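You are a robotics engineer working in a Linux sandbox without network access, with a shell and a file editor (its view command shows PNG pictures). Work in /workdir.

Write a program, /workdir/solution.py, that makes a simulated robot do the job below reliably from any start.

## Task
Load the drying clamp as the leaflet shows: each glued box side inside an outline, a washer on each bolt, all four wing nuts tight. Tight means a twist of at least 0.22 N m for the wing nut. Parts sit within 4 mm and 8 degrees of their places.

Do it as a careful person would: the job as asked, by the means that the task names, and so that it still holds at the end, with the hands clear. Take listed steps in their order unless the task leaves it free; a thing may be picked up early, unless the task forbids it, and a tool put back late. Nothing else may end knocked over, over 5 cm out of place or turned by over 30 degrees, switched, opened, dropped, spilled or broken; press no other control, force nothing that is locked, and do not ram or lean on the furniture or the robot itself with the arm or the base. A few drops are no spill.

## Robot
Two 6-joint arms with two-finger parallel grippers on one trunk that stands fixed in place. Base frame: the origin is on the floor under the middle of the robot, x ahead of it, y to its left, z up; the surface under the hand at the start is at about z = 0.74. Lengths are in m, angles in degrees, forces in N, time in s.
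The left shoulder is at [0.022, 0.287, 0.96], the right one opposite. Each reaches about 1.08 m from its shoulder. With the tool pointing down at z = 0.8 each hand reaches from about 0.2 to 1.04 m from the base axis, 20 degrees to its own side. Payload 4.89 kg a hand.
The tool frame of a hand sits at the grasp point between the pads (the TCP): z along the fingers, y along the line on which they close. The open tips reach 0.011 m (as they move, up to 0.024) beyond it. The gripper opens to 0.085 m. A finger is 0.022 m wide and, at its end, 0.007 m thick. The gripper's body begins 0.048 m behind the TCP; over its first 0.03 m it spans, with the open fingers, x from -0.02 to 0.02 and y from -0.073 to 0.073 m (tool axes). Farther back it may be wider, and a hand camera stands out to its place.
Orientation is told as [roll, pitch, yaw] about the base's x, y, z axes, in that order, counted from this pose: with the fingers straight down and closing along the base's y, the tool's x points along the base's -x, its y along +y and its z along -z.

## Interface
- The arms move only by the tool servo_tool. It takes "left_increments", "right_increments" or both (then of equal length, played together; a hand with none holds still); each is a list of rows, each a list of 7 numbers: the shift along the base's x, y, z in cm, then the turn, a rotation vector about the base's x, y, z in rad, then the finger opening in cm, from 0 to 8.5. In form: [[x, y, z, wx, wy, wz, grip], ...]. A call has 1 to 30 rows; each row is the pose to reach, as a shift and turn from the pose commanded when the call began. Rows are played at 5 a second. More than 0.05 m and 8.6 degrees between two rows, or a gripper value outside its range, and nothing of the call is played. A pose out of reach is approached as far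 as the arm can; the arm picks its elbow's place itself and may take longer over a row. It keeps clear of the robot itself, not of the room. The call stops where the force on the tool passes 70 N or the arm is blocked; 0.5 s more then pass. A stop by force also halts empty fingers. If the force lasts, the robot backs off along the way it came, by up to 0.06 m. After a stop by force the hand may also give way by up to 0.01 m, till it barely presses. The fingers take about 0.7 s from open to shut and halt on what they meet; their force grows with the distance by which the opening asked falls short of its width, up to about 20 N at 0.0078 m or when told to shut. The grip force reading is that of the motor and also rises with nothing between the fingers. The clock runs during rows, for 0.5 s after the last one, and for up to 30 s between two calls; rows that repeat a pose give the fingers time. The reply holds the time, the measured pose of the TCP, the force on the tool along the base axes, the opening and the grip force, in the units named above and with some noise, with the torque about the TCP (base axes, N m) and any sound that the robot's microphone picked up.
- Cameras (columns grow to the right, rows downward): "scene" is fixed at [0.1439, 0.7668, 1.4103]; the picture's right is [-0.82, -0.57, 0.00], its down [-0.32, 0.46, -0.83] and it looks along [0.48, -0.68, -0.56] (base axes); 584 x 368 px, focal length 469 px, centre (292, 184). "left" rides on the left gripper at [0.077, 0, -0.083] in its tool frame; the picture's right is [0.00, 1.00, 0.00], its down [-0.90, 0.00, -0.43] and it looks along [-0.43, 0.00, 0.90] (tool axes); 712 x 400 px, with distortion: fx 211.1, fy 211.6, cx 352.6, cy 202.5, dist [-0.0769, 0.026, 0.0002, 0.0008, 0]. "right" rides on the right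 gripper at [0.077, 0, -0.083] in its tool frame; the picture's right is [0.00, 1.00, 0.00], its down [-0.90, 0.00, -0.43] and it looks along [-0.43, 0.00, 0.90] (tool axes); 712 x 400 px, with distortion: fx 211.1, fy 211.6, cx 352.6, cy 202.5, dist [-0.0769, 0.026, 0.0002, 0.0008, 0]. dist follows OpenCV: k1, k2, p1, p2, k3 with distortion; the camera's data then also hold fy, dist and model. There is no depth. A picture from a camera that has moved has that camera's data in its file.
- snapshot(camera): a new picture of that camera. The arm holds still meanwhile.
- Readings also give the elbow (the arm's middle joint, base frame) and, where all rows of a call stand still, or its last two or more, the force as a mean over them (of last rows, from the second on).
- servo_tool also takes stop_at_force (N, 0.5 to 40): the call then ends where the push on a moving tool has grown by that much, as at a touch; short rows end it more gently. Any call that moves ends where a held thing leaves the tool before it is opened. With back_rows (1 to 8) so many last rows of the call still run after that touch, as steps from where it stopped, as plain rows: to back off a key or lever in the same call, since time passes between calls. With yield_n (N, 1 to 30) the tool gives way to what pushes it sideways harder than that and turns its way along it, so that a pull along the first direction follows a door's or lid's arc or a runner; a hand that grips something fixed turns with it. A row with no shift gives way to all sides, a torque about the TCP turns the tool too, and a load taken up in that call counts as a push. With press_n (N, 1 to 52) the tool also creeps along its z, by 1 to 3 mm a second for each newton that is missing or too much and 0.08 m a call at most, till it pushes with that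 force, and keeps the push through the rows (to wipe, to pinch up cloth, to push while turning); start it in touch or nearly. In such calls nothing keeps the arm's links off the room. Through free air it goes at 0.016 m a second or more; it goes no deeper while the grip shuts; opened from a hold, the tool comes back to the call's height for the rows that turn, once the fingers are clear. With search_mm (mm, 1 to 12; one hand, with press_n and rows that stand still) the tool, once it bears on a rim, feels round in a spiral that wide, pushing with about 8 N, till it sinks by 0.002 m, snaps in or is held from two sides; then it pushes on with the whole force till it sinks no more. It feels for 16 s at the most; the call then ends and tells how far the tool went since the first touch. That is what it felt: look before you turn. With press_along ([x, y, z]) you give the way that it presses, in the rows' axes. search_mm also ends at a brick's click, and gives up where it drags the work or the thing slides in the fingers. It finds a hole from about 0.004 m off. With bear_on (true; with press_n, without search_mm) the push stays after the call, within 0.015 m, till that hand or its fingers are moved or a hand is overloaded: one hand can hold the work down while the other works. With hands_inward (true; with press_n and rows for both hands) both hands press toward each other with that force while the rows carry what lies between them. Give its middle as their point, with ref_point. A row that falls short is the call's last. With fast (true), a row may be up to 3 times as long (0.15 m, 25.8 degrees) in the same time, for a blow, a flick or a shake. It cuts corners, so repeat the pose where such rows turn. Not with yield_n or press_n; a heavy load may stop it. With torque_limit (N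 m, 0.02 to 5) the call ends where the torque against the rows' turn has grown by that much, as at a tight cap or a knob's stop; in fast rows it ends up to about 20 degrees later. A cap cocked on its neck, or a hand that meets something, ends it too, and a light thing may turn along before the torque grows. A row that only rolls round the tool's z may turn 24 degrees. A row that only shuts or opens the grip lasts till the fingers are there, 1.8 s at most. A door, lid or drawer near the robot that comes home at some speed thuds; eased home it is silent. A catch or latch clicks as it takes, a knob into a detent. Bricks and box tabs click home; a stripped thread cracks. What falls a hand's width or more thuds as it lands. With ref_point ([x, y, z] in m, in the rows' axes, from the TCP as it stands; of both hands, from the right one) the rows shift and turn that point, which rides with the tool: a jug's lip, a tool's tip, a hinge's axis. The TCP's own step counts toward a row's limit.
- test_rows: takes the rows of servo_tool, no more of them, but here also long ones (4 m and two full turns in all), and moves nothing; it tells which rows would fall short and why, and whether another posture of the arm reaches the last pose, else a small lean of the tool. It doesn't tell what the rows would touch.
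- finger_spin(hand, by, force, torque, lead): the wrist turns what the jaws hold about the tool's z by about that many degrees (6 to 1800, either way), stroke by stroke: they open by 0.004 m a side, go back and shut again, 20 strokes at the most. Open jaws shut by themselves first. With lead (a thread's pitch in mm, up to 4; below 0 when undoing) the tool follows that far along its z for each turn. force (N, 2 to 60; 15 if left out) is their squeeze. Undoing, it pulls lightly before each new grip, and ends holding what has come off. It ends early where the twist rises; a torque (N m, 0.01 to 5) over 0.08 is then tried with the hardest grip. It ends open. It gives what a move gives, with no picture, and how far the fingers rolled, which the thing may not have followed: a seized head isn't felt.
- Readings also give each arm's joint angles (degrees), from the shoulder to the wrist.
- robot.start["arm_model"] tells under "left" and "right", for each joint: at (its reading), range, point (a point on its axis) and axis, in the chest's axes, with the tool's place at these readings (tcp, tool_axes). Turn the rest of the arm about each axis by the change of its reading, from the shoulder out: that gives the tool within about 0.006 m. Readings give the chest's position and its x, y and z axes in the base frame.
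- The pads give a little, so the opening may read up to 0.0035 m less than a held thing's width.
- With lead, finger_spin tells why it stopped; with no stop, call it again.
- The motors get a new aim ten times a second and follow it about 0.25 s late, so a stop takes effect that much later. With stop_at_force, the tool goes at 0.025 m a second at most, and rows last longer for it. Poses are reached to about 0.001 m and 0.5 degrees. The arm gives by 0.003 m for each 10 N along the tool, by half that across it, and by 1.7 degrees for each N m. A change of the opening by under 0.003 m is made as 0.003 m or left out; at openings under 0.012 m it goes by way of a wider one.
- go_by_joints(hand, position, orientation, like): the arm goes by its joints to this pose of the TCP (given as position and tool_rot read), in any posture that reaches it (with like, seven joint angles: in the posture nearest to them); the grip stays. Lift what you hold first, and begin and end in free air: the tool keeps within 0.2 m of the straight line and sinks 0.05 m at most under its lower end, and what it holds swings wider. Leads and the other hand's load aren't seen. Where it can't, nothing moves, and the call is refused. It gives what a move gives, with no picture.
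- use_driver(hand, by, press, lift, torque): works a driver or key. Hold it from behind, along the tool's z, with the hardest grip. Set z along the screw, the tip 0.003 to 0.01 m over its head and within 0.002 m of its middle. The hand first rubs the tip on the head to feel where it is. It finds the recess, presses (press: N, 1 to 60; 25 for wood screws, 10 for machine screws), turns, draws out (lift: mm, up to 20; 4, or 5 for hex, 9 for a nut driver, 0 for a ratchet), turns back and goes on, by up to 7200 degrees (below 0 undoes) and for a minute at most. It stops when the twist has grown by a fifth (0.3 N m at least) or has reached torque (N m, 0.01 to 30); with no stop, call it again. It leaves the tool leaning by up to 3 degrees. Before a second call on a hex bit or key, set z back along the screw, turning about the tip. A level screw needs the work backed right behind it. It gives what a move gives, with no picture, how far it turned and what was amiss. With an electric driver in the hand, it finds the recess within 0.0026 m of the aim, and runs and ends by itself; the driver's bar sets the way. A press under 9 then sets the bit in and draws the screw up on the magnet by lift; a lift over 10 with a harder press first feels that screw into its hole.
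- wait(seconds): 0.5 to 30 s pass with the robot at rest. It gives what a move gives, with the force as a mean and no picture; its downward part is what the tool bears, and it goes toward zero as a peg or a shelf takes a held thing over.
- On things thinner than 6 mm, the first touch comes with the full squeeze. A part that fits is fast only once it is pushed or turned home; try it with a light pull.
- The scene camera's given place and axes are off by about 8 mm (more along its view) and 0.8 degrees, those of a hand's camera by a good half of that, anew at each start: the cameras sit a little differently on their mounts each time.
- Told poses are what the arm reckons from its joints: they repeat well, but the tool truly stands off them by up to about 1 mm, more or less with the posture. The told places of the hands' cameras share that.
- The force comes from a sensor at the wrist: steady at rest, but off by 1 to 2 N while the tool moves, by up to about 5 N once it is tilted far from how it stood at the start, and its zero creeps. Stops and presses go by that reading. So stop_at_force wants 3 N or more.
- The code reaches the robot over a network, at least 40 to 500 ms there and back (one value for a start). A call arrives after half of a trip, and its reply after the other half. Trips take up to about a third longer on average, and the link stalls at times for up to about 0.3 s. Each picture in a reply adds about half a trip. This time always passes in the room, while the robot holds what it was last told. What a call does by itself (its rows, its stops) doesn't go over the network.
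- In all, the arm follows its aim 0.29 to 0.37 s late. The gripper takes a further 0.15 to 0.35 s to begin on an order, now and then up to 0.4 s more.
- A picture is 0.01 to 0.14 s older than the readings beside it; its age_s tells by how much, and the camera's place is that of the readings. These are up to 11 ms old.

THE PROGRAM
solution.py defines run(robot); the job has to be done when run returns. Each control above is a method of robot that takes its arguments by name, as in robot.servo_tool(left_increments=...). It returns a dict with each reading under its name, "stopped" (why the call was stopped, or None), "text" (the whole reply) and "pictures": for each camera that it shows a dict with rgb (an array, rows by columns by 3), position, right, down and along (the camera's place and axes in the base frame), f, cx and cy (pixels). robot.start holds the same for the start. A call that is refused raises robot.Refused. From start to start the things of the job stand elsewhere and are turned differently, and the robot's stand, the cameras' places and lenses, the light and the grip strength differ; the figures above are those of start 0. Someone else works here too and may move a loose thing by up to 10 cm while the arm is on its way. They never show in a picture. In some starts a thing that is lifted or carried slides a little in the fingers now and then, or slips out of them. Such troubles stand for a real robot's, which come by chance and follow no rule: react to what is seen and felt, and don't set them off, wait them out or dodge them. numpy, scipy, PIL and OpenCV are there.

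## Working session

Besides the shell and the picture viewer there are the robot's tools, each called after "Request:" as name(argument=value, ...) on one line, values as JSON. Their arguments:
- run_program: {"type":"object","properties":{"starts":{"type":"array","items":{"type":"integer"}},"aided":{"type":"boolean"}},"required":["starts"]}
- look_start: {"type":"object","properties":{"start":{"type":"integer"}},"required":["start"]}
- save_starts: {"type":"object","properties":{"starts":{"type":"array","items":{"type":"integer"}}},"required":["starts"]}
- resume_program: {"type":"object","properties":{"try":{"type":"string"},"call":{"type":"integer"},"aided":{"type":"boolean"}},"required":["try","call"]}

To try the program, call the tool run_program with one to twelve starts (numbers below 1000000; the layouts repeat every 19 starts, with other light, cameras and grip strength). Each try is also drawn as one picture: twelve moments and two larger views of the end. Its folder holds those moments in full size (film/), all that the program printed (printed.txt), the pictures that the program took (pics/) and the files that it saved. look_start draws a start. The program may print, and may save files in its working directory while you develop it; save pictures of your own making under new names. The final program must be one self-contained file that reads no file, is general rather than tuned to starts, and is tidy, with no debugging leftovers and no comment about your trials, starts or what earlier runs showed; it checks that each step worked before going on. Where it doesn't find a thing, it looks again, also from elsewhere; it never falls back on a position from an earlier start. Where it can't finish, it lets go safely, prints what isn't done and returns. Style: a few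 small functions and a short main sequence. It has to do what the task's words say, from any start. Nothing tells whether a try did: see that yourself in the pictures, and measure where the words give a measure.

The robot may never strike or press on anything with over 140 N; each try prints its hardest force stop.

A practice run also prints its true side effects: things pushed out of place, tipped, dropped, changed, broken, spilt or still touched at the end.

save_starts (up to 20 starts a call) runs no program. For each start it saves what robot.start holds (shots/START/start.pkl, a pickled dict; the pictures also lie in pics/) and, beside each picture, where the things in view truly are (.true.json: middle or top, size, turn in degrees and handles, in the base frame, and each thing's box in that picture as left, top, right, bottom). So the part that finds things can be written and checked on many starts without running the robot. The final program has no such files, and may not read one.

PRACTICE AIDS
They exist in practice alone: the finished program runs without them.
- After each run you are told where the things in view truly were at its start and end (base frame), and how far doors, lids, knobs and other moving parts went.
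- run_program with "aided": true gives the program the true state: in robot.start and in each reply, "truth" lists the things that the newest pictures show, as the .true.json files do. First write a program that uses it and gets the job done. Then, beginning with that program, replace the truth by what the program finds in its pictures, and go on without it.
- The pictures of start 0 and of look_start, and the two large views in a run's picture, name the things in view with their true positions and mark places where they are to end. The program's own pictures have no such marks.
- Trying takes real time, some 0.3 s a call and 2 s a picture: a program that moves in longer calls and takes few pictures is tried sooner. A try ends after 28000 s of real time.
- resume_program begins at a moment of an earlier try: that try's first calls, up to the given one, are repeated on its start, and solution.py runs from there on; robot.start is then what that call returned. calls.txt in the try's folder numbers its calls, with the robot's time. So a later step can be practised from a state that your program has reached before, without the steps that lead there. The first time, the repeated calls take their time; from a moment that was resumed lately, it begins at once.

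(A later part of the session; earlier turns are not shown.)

View /workdir/v/m1.png

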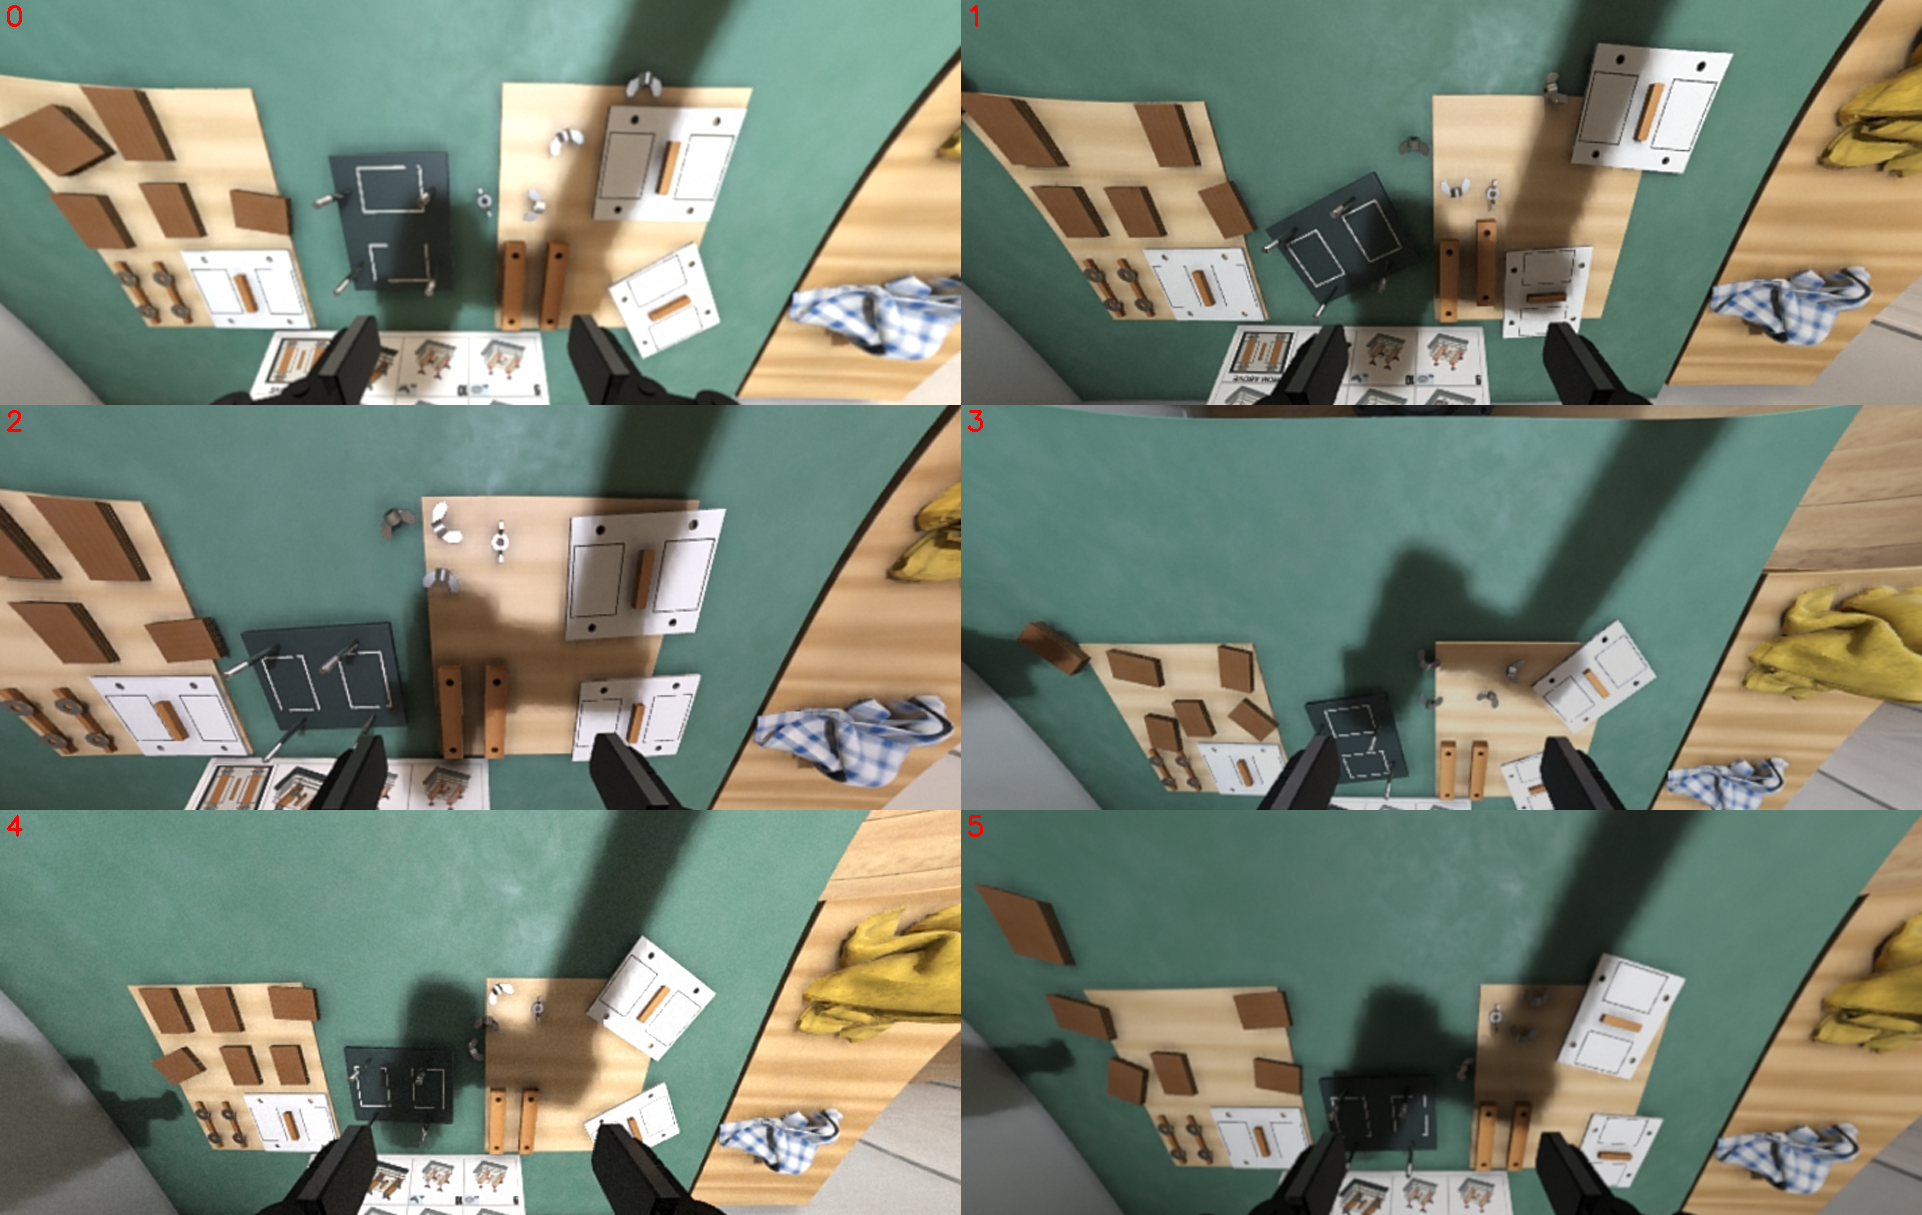

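View /workdir/v/m2.png

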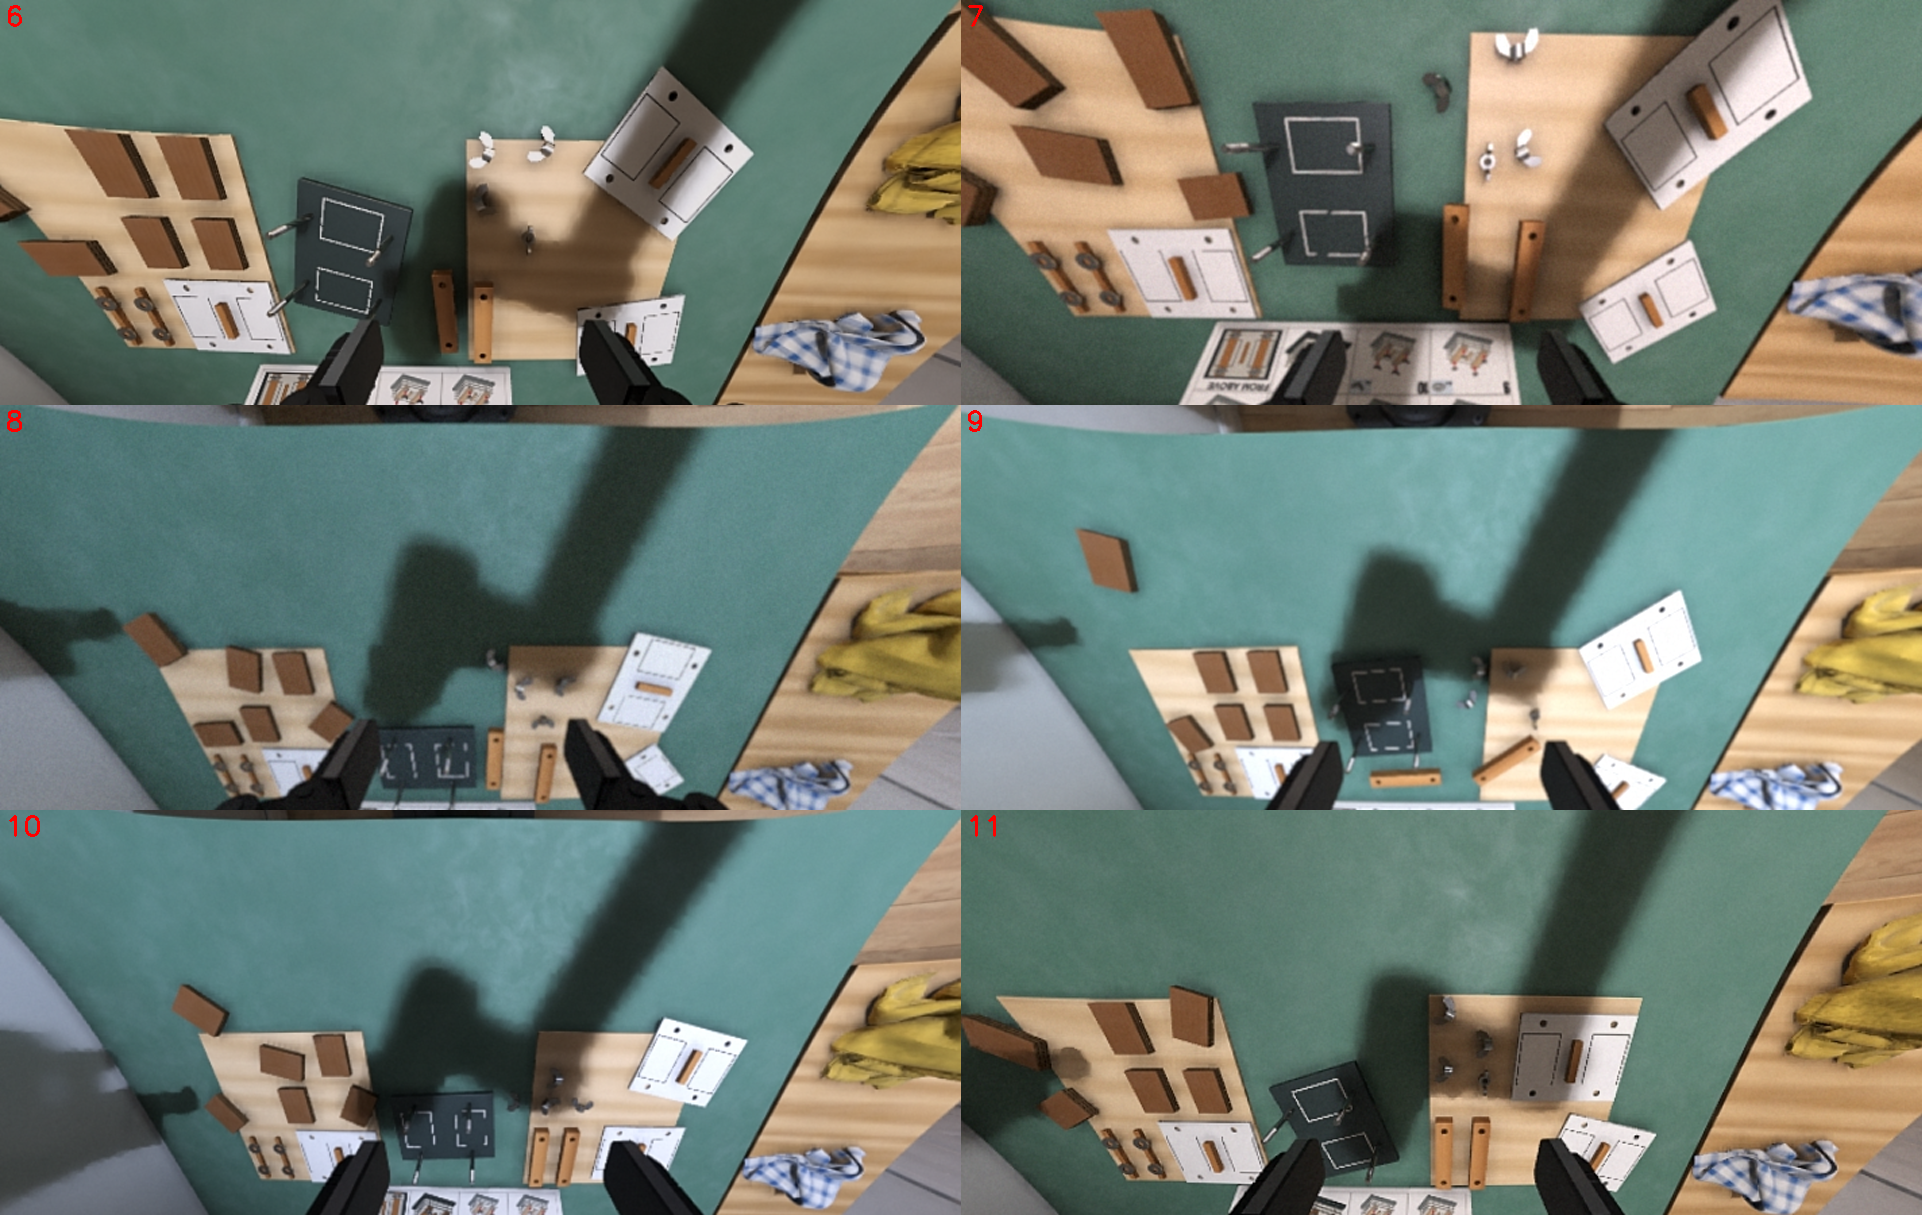

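View /workdir/v/m3.png

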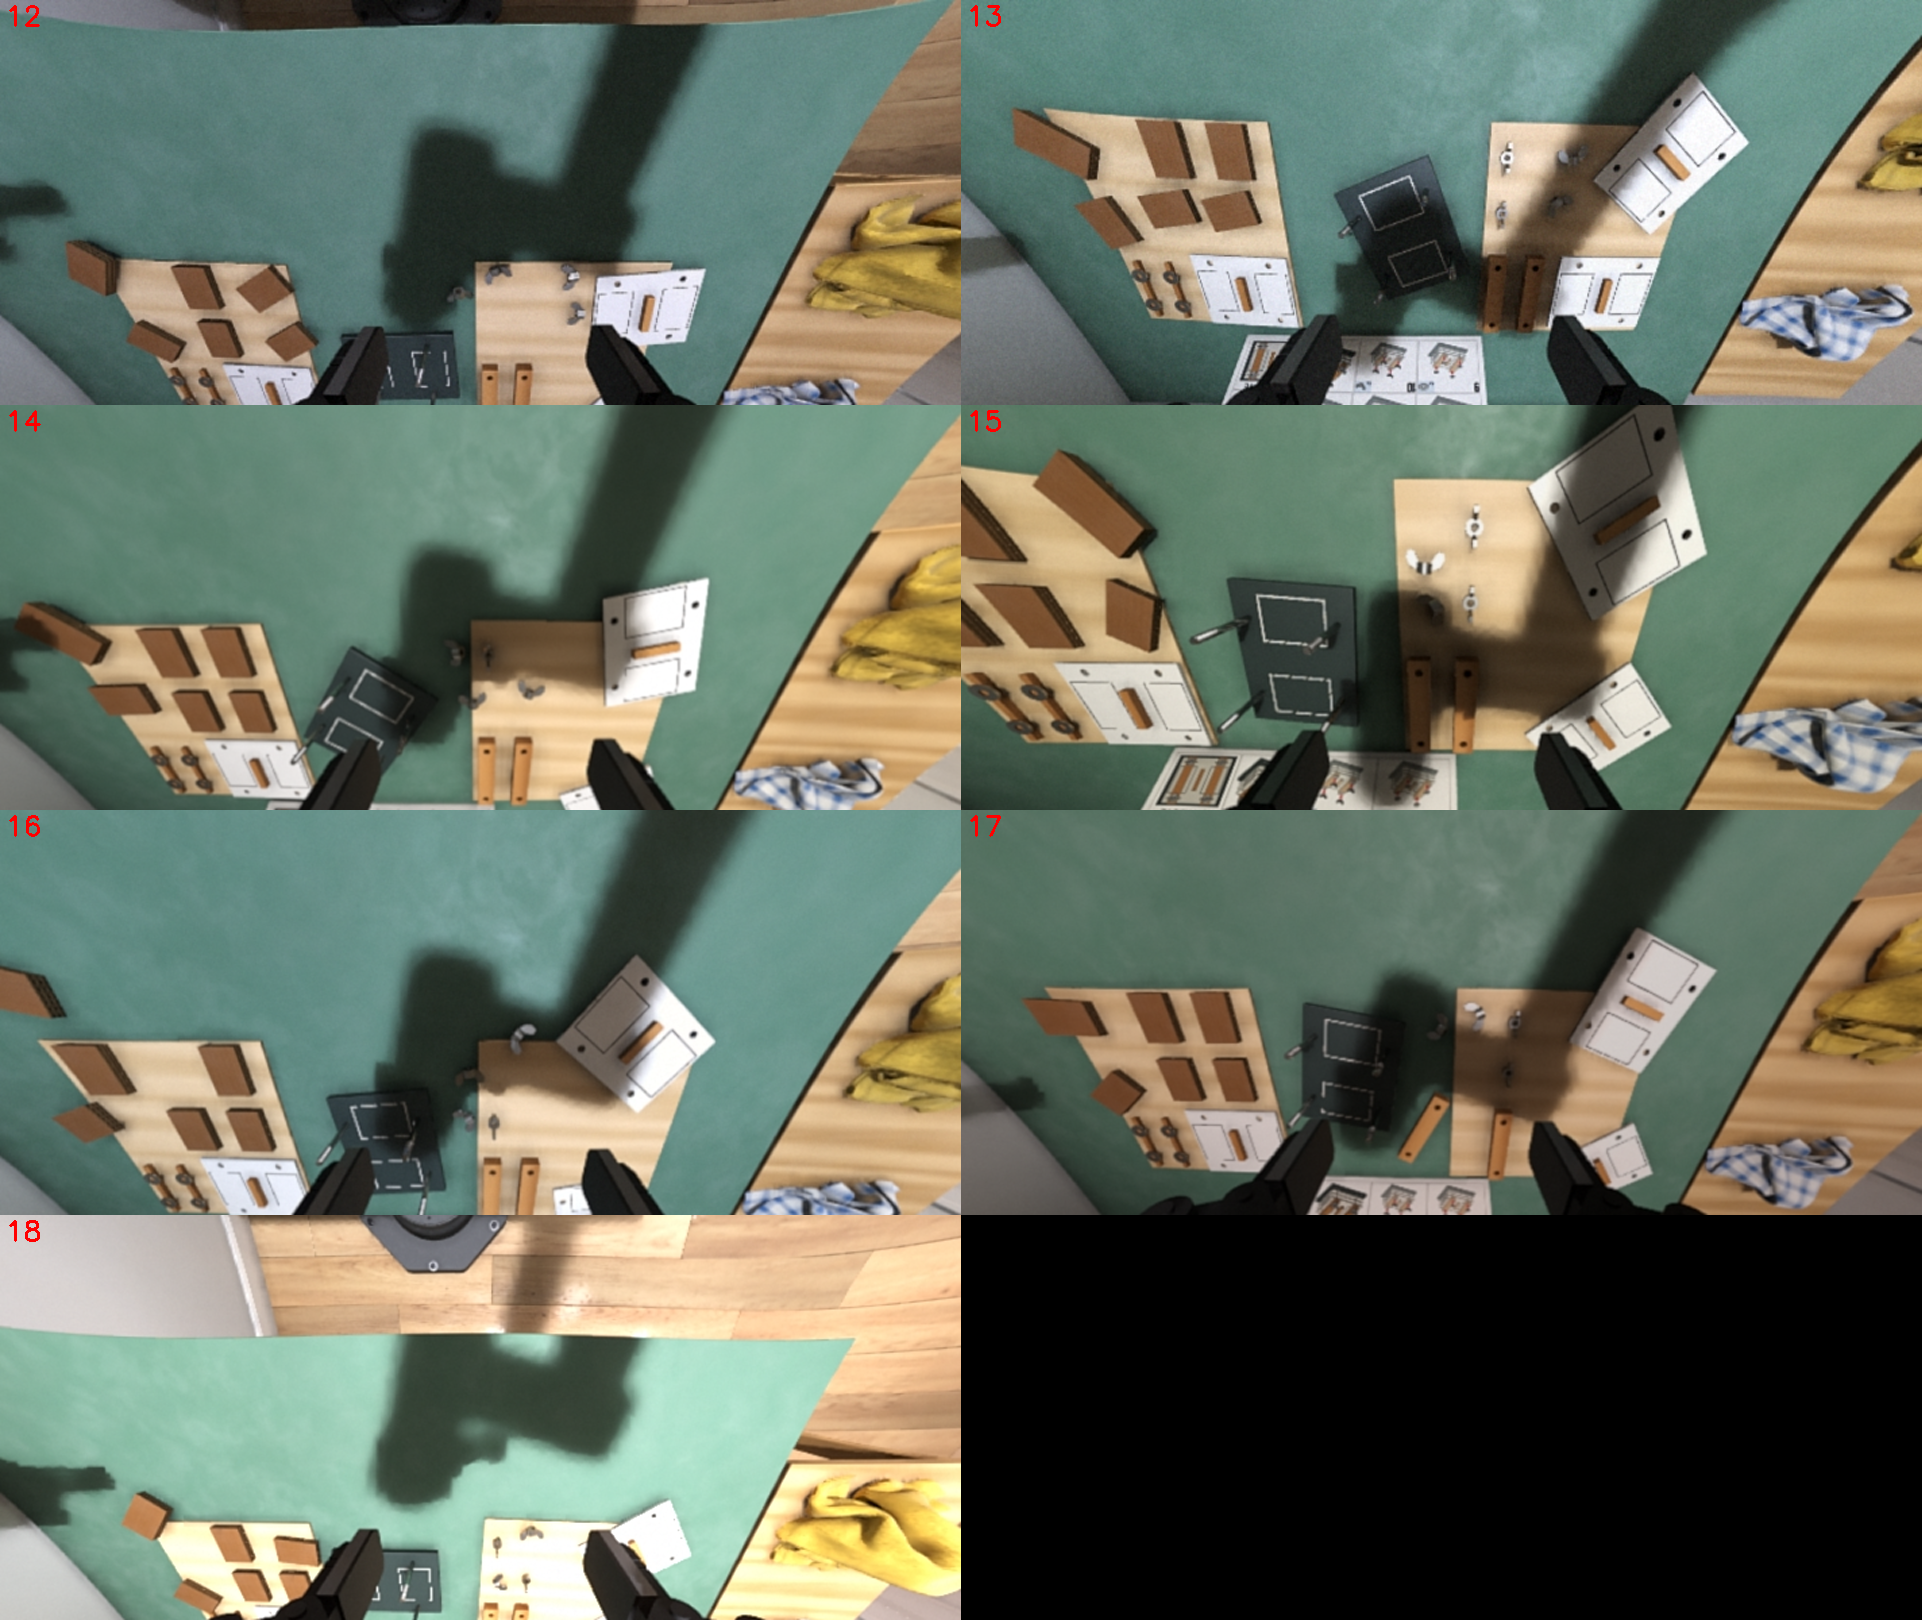

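```bash
cd /workdir; mkdir -p dev; cat > dev/exp_base.py <<'EOF'
import time, pickle
import numpy as np, cv2
from scipy.spatial.transform import Rotation as Rot
R0 = np.diag([-1., 1., -1.])
def rpy(r=0, p=0, y=0):
    return Rot.from_euler('xyz', [r, p, y], degrees=True).as_matrix() @ R0
class Arm:
    def __init__(s, robot, side):
        s.robot, s.side = robot, side
        s.read(robot.start); s.sync(); s.grip = min(8.5, s.width*100)
    def read(s, r):
        s.r = r
        s.p = np.array(r[s.side+'_position']); s.R = rpy(*r[s.side+'_tool_rot'])
        s.width = r[s.side+'_width']; s.f = np.array(r[s.side+'_ft_force'])
    def sync(s):
        s.cp, s.cR = s.p.copy(), s.R.copy()
    def move(s, p=None, R=None, grip=None, step=0.04, hold=0, quiet=False, **kw):
        p = s.cp if p is None else np.array(p, float); R = s.cR if R is None else R
        if grip is not None: s.grip = grip
        while True:
            d = p - s.cp; w = Rot.from_matrix(R @ s.cR.T).as_rotvec()
            n = max(1, int(np.ceil(np.linalg.norm(d)/step)), int(np.ceil(np.linalg.norm(w)/0.14)))
            m = min(n, 30-hold)
            rows = [[*(d*100*k/n), *(w*k/n), s.grip] for k in range(1, m+1)]
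            if m == n: rows += [rows[-1]]*hold
            rows = [[float(v) for v in r] for r in rows]
            r = s.robot.servo_tool(**{s.side+'_increments': rows}, **kw)
            s.read(r)
            s.cp = s.cp + d*m/n; s.cR = Rot.from_rotvec(w*m/n).as_matrix() @ s.cR
            if not quiet: print(s.side, 't', r['clock'], 'cmd', s.cp.round(4), 'got', s.p, r[s.side+'_tool_rot'], 'w', s.width, 'f', s.f, r['stopped'], list(r.get('pictures', {})))
            if r['stopped']: s.sync(); break
            if m == n: break
        return r
    def snap(s):
        r = s.robot.snapshot(camera=s.side)
        return r
EOF
cat dev/exp_base.py > solution.py; cat >> solution.py <<'EOF'
def run(robot):
    L, Rr = Arm(robot, 'left'), Arm(robot, 'right')
    print(robot.start['truth'])
    print([m for m in dir(robot) if not m.startswith('_')])
    r = L.move([0.75, 0.08, 0.98], rpy(0, -35, 0)); print(r['text']); print(r.keys())
    r = L.snap(); print(r['text']); print(r.get('truth'))
    L.move([0.80, 0.08, 0.95], rpy(0, -35, 0)); L.snap()
    L.move([0.80, -0.08, 0.95], rpy(0, -35, 0)); L.snap()
    L.move([0.80, -0.08, 0.88], rpy(0, -35, 0)); L.snap()
    L.move([0.80, 0.08, 0.88], rpy(0, -35, 0)); L.snap()
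    L.move([0.72, 0.0, 0.90], rpy(0, 0, 0)); L.snap()
    L.move([0.72, 0.0, 0.90], rpy(0, 20, 0)); L.snap()
    L.move([0.65, 0.15, 0.90], rpy(0, 0, 0)); L.snap()
    L.move([0.65, 0.15, 0.80], rpy(0, 0, 0)); r = L.snap(); print(r.get('truth'))
    L.move([0.60, 0.22, 0.80], rpy(0, 0, 0)); L.snap()
    L.move([0.62, 0.34, 0.82], rpy(0, 0, 0)); L.snap()
    L.move([0.76, 0.2, 0.82], rpy(0, 0, 0)); L.snap()
    L.move([0.6, 0.3, 0.95], rpy(0, 0, 0))
    Rr.move([0.76, -0.366, 0.80], rpy(0, 0, 0)); Rr.snap()
    Rr.move([0.66, -0.3, 0.83], rpy(0, 0, 0)); Rr.snap()
    Rr.move([0.66, -0.3, 0.95], rpy(0, 0, 0)); Rr.snap()
EOF
```

```text
(no output)
```

Request:
run_program(starts=[0], aided=true)

```text
start 0: the program ran to its end; ended at 29 s after 31 calls; force stops 0; side effects: none; picture: runs/003_start0/film.png
truly, at the start (base frame, m): drying clamp base middle [0.678, 0.011, 0.788], turned -180.0 degrees; glued box side middle [0.655, -0.161, 0.752], turned -10.0 degrees; glued box side middle [0.575, -0.361, 0.752], turned -157.0 degrees; white caul middle [0.797, 0.398, 0.754], turned 33.0 degrees; glued box side middle [0.651, -0.278, 0.752], turned -90.0 degrees; glued box side middle [0.556, -0.278, 0.752], turned -90.0 degrees; white caul middle [0.603, 0.34, 0.754], turned -90.0 degrees; glued box side middle [0.666, -0.385, 0.752], turned 88.0 degrees; glued box side middle [0.499, -0.437, 0.749], turned 2.0 degrees; white caul middle [0.771, -0.22, 0.754], turned -90.0 degrees; beech batten middle [0.763, 0.22, 0.755], turned -90.0 degrees; beech batten middle [0.763, 0.164, 0.755], turned -90.0 degrees; washer middle [0.748, -0.34, 0.755], turned -90.0 degrees; washer middle [0.748, -0.392, 0.755], turned -90.0 degrees; washer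 middle [0.803, -0.34, 0.755], turned -90.0 degrees; washer middle [0.803, -0.392, 0.755], turned -90.0 degrees
truly, at the end (base frame, m): drying clamp base middle [0.678, 0.011, 0.788], turned -180.0 degrees; glued box side middle [0.655, -0.161, 0.752], turned -10.0 degrees; glued box side middle [0.575, -0.361, 0.752], turned -157.0 degrees; white caul middle [0.797, 0.398, 0.754], turned 33.0 degrees; glued box side middle [0.651, -0.278, 0.752], turned -90.0 degrees; glued box side middle [0.556, -0.278, 0.752], turned -90.0 degrees; white caul middle [0.603, 0.34, 0.754], turned -90.0 degrees; glued box side middle [0.666, -0.385, 0.752], turned 88.0 degrees; glued box side middle [0.499, -0.437, 0.749], turned 2.0 degrees; white caul middle [0.771, -0.22, 0.754], turned -90.0 degrees; beech batten middle [0.763, 0.22, 0.755], turned -90.0 degrees; beech batten middle [0.763, 0.164, 0.755], turned -90.0 degrees; washer middle [0.748, -0.34, 0.755], turned -90.0 degrees; washer middle [0.748, -0.392, 0.755], turned -90.0 degrees; washer middle [0.803, -0.34, 0.755], turned -90.0 degrees; washer middle [0.803, -0.392, 0.755], turned -90.0 degrees
[0.651, -0.278, 0.752], 'size': [0.048, 0.07, 0.012], 'yaw': -90.0, 'tilt': 0, 'foot_top_z': [0.746, 0.758]}, {'name': 'glued box side', 'centre': [0.556, -0.278, 0.752], 'size': [0.048, 0.07, 0.012], 'yaw': -90.0, 'tilt': 0, 'foot_top_z': [0.746, 0.758]}, {'name': 'white caul', 'centre': [0.603, 0.34, 0.754], 'size': [0.156, 0.128, 0.017], 'yaw': -90.0, 'tilt': 0, 'foot_top_z': [0.746, 0.763]}, {'name': 'glued box side', 'centre': [0.666, -0.385, 0.752], 'size': [0.048, 0.07, 0.012], 'yaw': 88.0, 'tilt': 0, 'foot_top_z': [0.746, 0.758]}, {'name': 'glued box side', 'centre': [0.499, -0.437, 0.749], 'size': [0.048, 0.07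, 0.012], 'yaw': 2.0, 'tilt': 8, 'foot_top_z': [0.74, 0.759]}, {'name': 'white caul', 'centre': [0.771, -0.22, 0.754], 'size': [0.156, 0.128, 0.017], 'yaw': -90.0, 'tilt': 0, 'foot_top_z': [0.746, 0.763]}, {'name': 'beech batten', 'centre': [0.763, 0.22, 0.755], 'size': [0.026, 0.132, 0.018], 'yaw': -90.0, 'tilt': 0, 'foot_top_z': [0.746, 0.764]}, {'name': 'beech batten', 'centre': [0.763, 0.164, 0.755], 'size': [0.026, 0.132, 0.018], 'yaw': -90.0, 'tilt': 0, 'foot_top_z': [0.746, 0.764]}, {'name': 'washer', 'centre': [0.748, -0.34, 0.755], 'size': [0.024, 0.023, 0.002], 'yaw': -90.0, 'tilt': 0, 'foot_top_z': [0.754, 0.756]}, {'name': 'washer', 'centre': [0.748, -0.392, 0.755], 'size': [0.024, 0.023, 0.002], 'yaw': -90.0, 'tilt': 0, 'foot_top_z': [0.754, 0.756]}, {'name': 'washer', 'centre': [0.803, -0.34, 0.755], 'size': [0.024, 0.023, 0.002], 'yaw': -90.0, 'tilt': 0, 'foot_top_z': [0.754, 0.756]}, {'name': 'washer', 'centre': [0.803, -0.392, 0.755], 'size': [0.024, 0.023, 0.002], 'yaw': -90.0, 'tilt': 0, 'foot_top_z': [0.754, 0.756]}]
left t 16.6 cmd [0.6  0.22 0.8 ] got [0.6001 0.2204 0.8006] [-0.2, -0.1, -0.1] w 0.0851 f [-0.1 -0.5  0.1] None []
left t 18.1 cmd [0.62 0.34 0.82] got [0.6197 0.3402 0.8206] [-0.2, 0.0, -0.1] w 0.0851 f [-0.4 -0.4 -0.1] None []
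left t 20.8 cmd [0.76 0.2  0.82] got [0.7604 0.2007 0.8201] [-0.1, 0.0, -0.1] w 0.0851 f [-0.5 -0.1 -0.3] None []
left t 23.6 cmd [0.6  0.3  0.95] got [0.6007 0.2998 0.9501] [-0.1, 0.0, -0.1] w 0.0851 f [-0.3 -0.2 -0.4] None []
right t 26.2 cmd [ 0.76  -0.366  0.8  ] got [ 0.759  -0.3654  0.7999] [-0.1, 0.1, 0.0] w 0.0851 f [-0.4 -0.2  0.8] None []
right t 27.8 cmd [ 0.66 -0.3   0.83] got [ 0.66   -0.3001  0.8295] [-0.1, -0.3, 0.0] w 0.0851 f [ 0.   0.  -0.3] None []
right t 29.2 cmd [ 0.66 -0.3   0.95] got [ 0.6592 -0.3     0.9508] [0.0, -0.2, 0.0] w 0.0851 f [ 0.1  0.2 -0.2] None []
```

```bash
cd /workdir; ls runs/003_start0 runs/003_start0/pics; cut -c1-400 runs/003_start0/printed.txt | head -70; head -5 runs/003_start0/calls.txt | cut -c1-300
```

```text
runs/003_start0:
calls.txt
film
film.png
pics
printed.txt
solution.py

runs/003_start0/pics:
000_left.json
000_left.png
000_right.json
000_right.png
000_scene.json
000_scene.png
002_left.json
002_left.png
004_left.json
004_left.png
006_left.json
006_left.png
009_left.json
009_left.png
011_left.json
011_left.png
013_left.json
013_left.png
015_left.json
015_left.png
018_left.json
018_left.png
020_left.json
020_left.png
022_left.json
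022_left.png
025_left.json
025_left.png
027_left.json
027_left.png
031_right.json
031_right.png
033_right.json
033_right.png
036_right.json
036_right.png
[{'name': 'drying clamp base', 'centre': [0.678, 0.011, 0.788], 'size': [0.18, 0.14, 0.097], 'yaw': -180.0, 'tilt': 0, 'foot_top_z': [0.74, 0.837]}, {'name': 'glued box side', 'centre': [0.655, -0.161, 0.752], 'size': [0.048, 0.07, 0.012], 'yaw': -10.0, 'tilt': 0, 'foot_top_z': [0.746, 0.758]}, {'name': 'glued box side', 'centre': [0.575, -0.361, 0.752], 'size': [0.048, 0.07, 0.012], 'yaw': -157.0
['Refused', 'start']
left t 1.7 cmd [0.75 0.08 0.98] got [0.7497 0.0796 0.9801] [0.1, -34.9, 0.1] w 0.0851 f [ 0.4  2.1 -1.6] None []
clock: 1.7
left_position: [0.7497, 0.0796, 0.9801]
left_tool_rot: [0.1, -34.9, 0.1]
left_ft_force: [0.4, 2.1, -1.6]
left_ft_torque: [-0.22, -0.08, -0.23]
left_width: 0.0851
left_grip_force: 0.1
left_joint angles: [19.8, 30.4, 0.0, 90.7, 154.3, 101.3, 16.5]
left_elbow: [0.26, 0.341, 1.327]
right_position: [0.463, -0.3713, 1.0501]
right_tool_rot: [-0.1, -0.1, 0.0]
right_ft_force: [-0.1, -0.3, 0.0]
right_ft_torque: [0.04, -0.01, 0.0]
right_width: 0.0851
right_grip_force: 0.1
right_joint angles: [-12.3, -13.7, 0.0, 115.6, 102.0, 90.0, -12.3]
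right_elbow: [-0.0371, -0.392, 1.3731]
left joints allow a turn about the tool's z of: [190.0, -150.0]
chest position: [0.0002, 0.0001, 0.9601]
chest axes: [[1.0, 0.0, 0.0], [0.0, 1.0, 0.0], [0.0, 0.0, 1.0]]
dict_keys(['stopped', 'text', 'clock', 'left_position', 'left_tool_rot', 'left_ft_force', 'left_ft_torque', 'left_width', 'left_grip_force', 'left_joint angles', 'left_elbow', 'right_position', 'right_tool_rot', 'right_ft_force', 'right_ft_torque', 'right_width', 'right_grip_force', 'right_joint angles', 'right_elbow', "left joints allow a turn about the tool's z of", 'chest position', 'chest axes
taken
[{'name': 'drying clamp base', 'centre': [0.678, 0.011, 0.788], 'size': [0.18, 0.14, 0.097], 'yaw': -180.0, 'tilt': 0, 'foot_top_z': [0.74, 0.837]}, {'name': 'glued box side', 'centre': [0.655, -0.161, 0.752], 'size': [0.048, 0.07, 0.012], 'yaw': -10.0, 'tilt': 0, 'foot_top_z': [0.746, 0.758]}, {'name': 'glued box side', 'centre': [0.575, -0.361, 0.752], 'size': [0.048, 0.07, 0.012], 'yaw': -157.0
left t 2.8 cmd [0.8  0.08 0.95] got [0.7999 0.0792 0.9502] [0.2, -34.9, 0.0] w 0.0851 f [ 1.   1.1 -1.2] None []
left t 4.4 cmd [ 0.8  -0.08  0.95] got [ 0.7998 -0.0801  0.9496] [0.3, -34.9, 0.1] w 0.0851 f [ 1.1  1.9 -1.7] None []
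left t 5.5 cmd [ 0.8  -0.08  0.88] got [ 0.8    -0.0803  0.8806] [0.1, -35.0, 0.1] w 0.0851 f [ 1.   1.2 -1. ] None []
left t 7.3 cmd [0.8  0.08 0.88] got [0.7999 0.0797 0.8802] [-0.1, -35.1, 0.0] w 0.0851 f [ 0.8  1.2 -2. ] None []
left t 9.1 cmd [0.72 0.   0.9 ] got [ 7.198e-01 -8.000e-04  8.999e-01] [0.1, -0.3, 0.0] w 0.0851 f [ 0.1  0.3 -0.1] None []
left t 10.4 cmd [0.72 0.   0.9 ] got [ 7.197e-01 -5.000e-04  9.003e-01] [-0.1, 19.7, -0.1] w 0.0851 f [-0.8 -0.3  0.8] None []
left t 13.0 cmd [0.65 0.15 0.9 ] got [0.6503 0.1493 0.8998] [-0.1, -0.2, -0.1] w 0.0851 f [ 0.1 -0.1 -0.2] None []
left t 15.2 cmd [0.65 0.15 0.8 ] got [0.6504 0.1499 0.8002] [-0.1, 0.0, -0.1] w 0.0851 f [ 0.3 -0.1 -0.3] None []
[{'name': 'drying clamp base', 'centre': [0.678, 0.011, 0.788], 'size': [0.18, 0.14, 0.097], 'yaw': -180.0, 'tilt': 0, 'foot_top_z': [0.74, 0.837]}, {'name': 'glued box side', 'centre': [0.655, -0.161, 0.752], 'size': [0.048, 0.07, 0.012], 'yaw': -10.0, 'tilt': 0, 'foot_top_z': [0.746, 0.758]}, {'name': 'glued box side', 'centre': [0.575, -0.361, 0.752], 'size': [0.048, 0.07, 0.012], 'yaw': -157.0
left t 16.6 cmd [0.6  0.22 0.8 ] got [0.6001 0.2204 0.8006] [-0.2, -0.1, -0.1] w 0.0851 f [-0.1 -0.5  0.1] None []
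left t 18.1 cmd [0.62 0.34 0.82] got [0.6197 0.3402 0.8206] [-0.2, 0.0, -0.1] w 0.0851 f [-0.4 -0.4 -0.1] None []
left t 20.8 cmd [0.76 0.2  0.82] got [0.7604 0.2007 0.8201] [-0.1, 0.0, -0.1] w 0.0851 f [-0.5 -0.1 -0.3] None []
left t 23.6 cmd [0.6  0.3  0.95] got [0.6007 0.2998 0.9501] [-0.1, 0.0, -0.1] w 0.0851 f [-0.3 -0.2 -0.4] None []
right t 26.2 cmd [ 0.76  -0.366  0.8  ] got [ 0.759  -0.3654  0.7999] [-0.1, 0.1, 0.0] w 0.0851 f [-0.4 -0.2  0.8] None []
right t 27.8 cmd [ 0.66 -0.3   0.83] got [ 0.66   -0.3001  0.8295] [-0.1, -0.3, 0.0] w 0.0851 f [ 0.   0.  -0.3] None []
right t 29.2 cmd [ 0.66 -0.3   0.95] got [ 0.6592 -0.3     0.9508] [0.0, -0.2, 0.0] w 0.0851 f [ 0.1  0.2 -0.2] None []
1 1.7 s servo_tool
2 1.7 s snapshot
3 2.8 s servo_tool
4 2.9 s snapshot
5 4.4 s servo_tool
```

```bash
cd /workdir; cat > dev/mont.py <<'EOF'
import sys, cv2, numpy as np
# usage: mont.py out cols scale [crop=x0,y0,x1,y1] [rot] files...
a=sys.argv[1:]; out=a.pop(0); cols=int(a.pop(0)); sc=float(a.pop(0)); crop=None; rot=False
while a and (a[0].startswith('crop=') or a[0]=='rot'):
    t=a.pop(0)
    if t=='rot': rot=True
    else: crop=[int(v) for v in t[5:].split(',')]
ims=[]
for f in a:
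    im=cv2.imread(f)
    if crop: im=im[crop[1]:crop[3],crop[0]:crop[2]]
    if rot: im=np.ascontiguousarray(im[::-1,::-1])
    im=cv2.resize(im,None,fx=sc,fy=sc,interpolation=cv2.INTER_CUBIC if sc>1 else cv2.INTER_AREA)
    cv2.putText(im,f.split('/')[-1][:-4],(3,14),0,0.45,(0,0,255),1)
    ims.append(im)
h=max(i.shape[0] for i in ims); w=max(i.shape[1] for i in ims)
ims=[cv2.copyMakeBorder(i,0,h-i.shape[0],0,w-i.shape[1],0) for i in ims]
while len(ims)%cols: ims.append(ims[0]*0)
cv2.imwrite(out,np.vstack([np.hstack(ims[k:k+cols]) for k in range(0,len(ims),cols)]))
EOF
P=runs/003_start0/pics; python3 dev/mont.py v/a.png 2 2 crop=130,0,590,330 rot $P/004_left.png $P/006_left.png $P/011_left.png $P/009_left.png
python3 dev/mont.py v/b.png 2 1.35 $P/015_left.png $P/020_left.png $P/022_left.png $P/025_left.png $P/031_right.png $P/033_right.png
```

```text
(no output)
```

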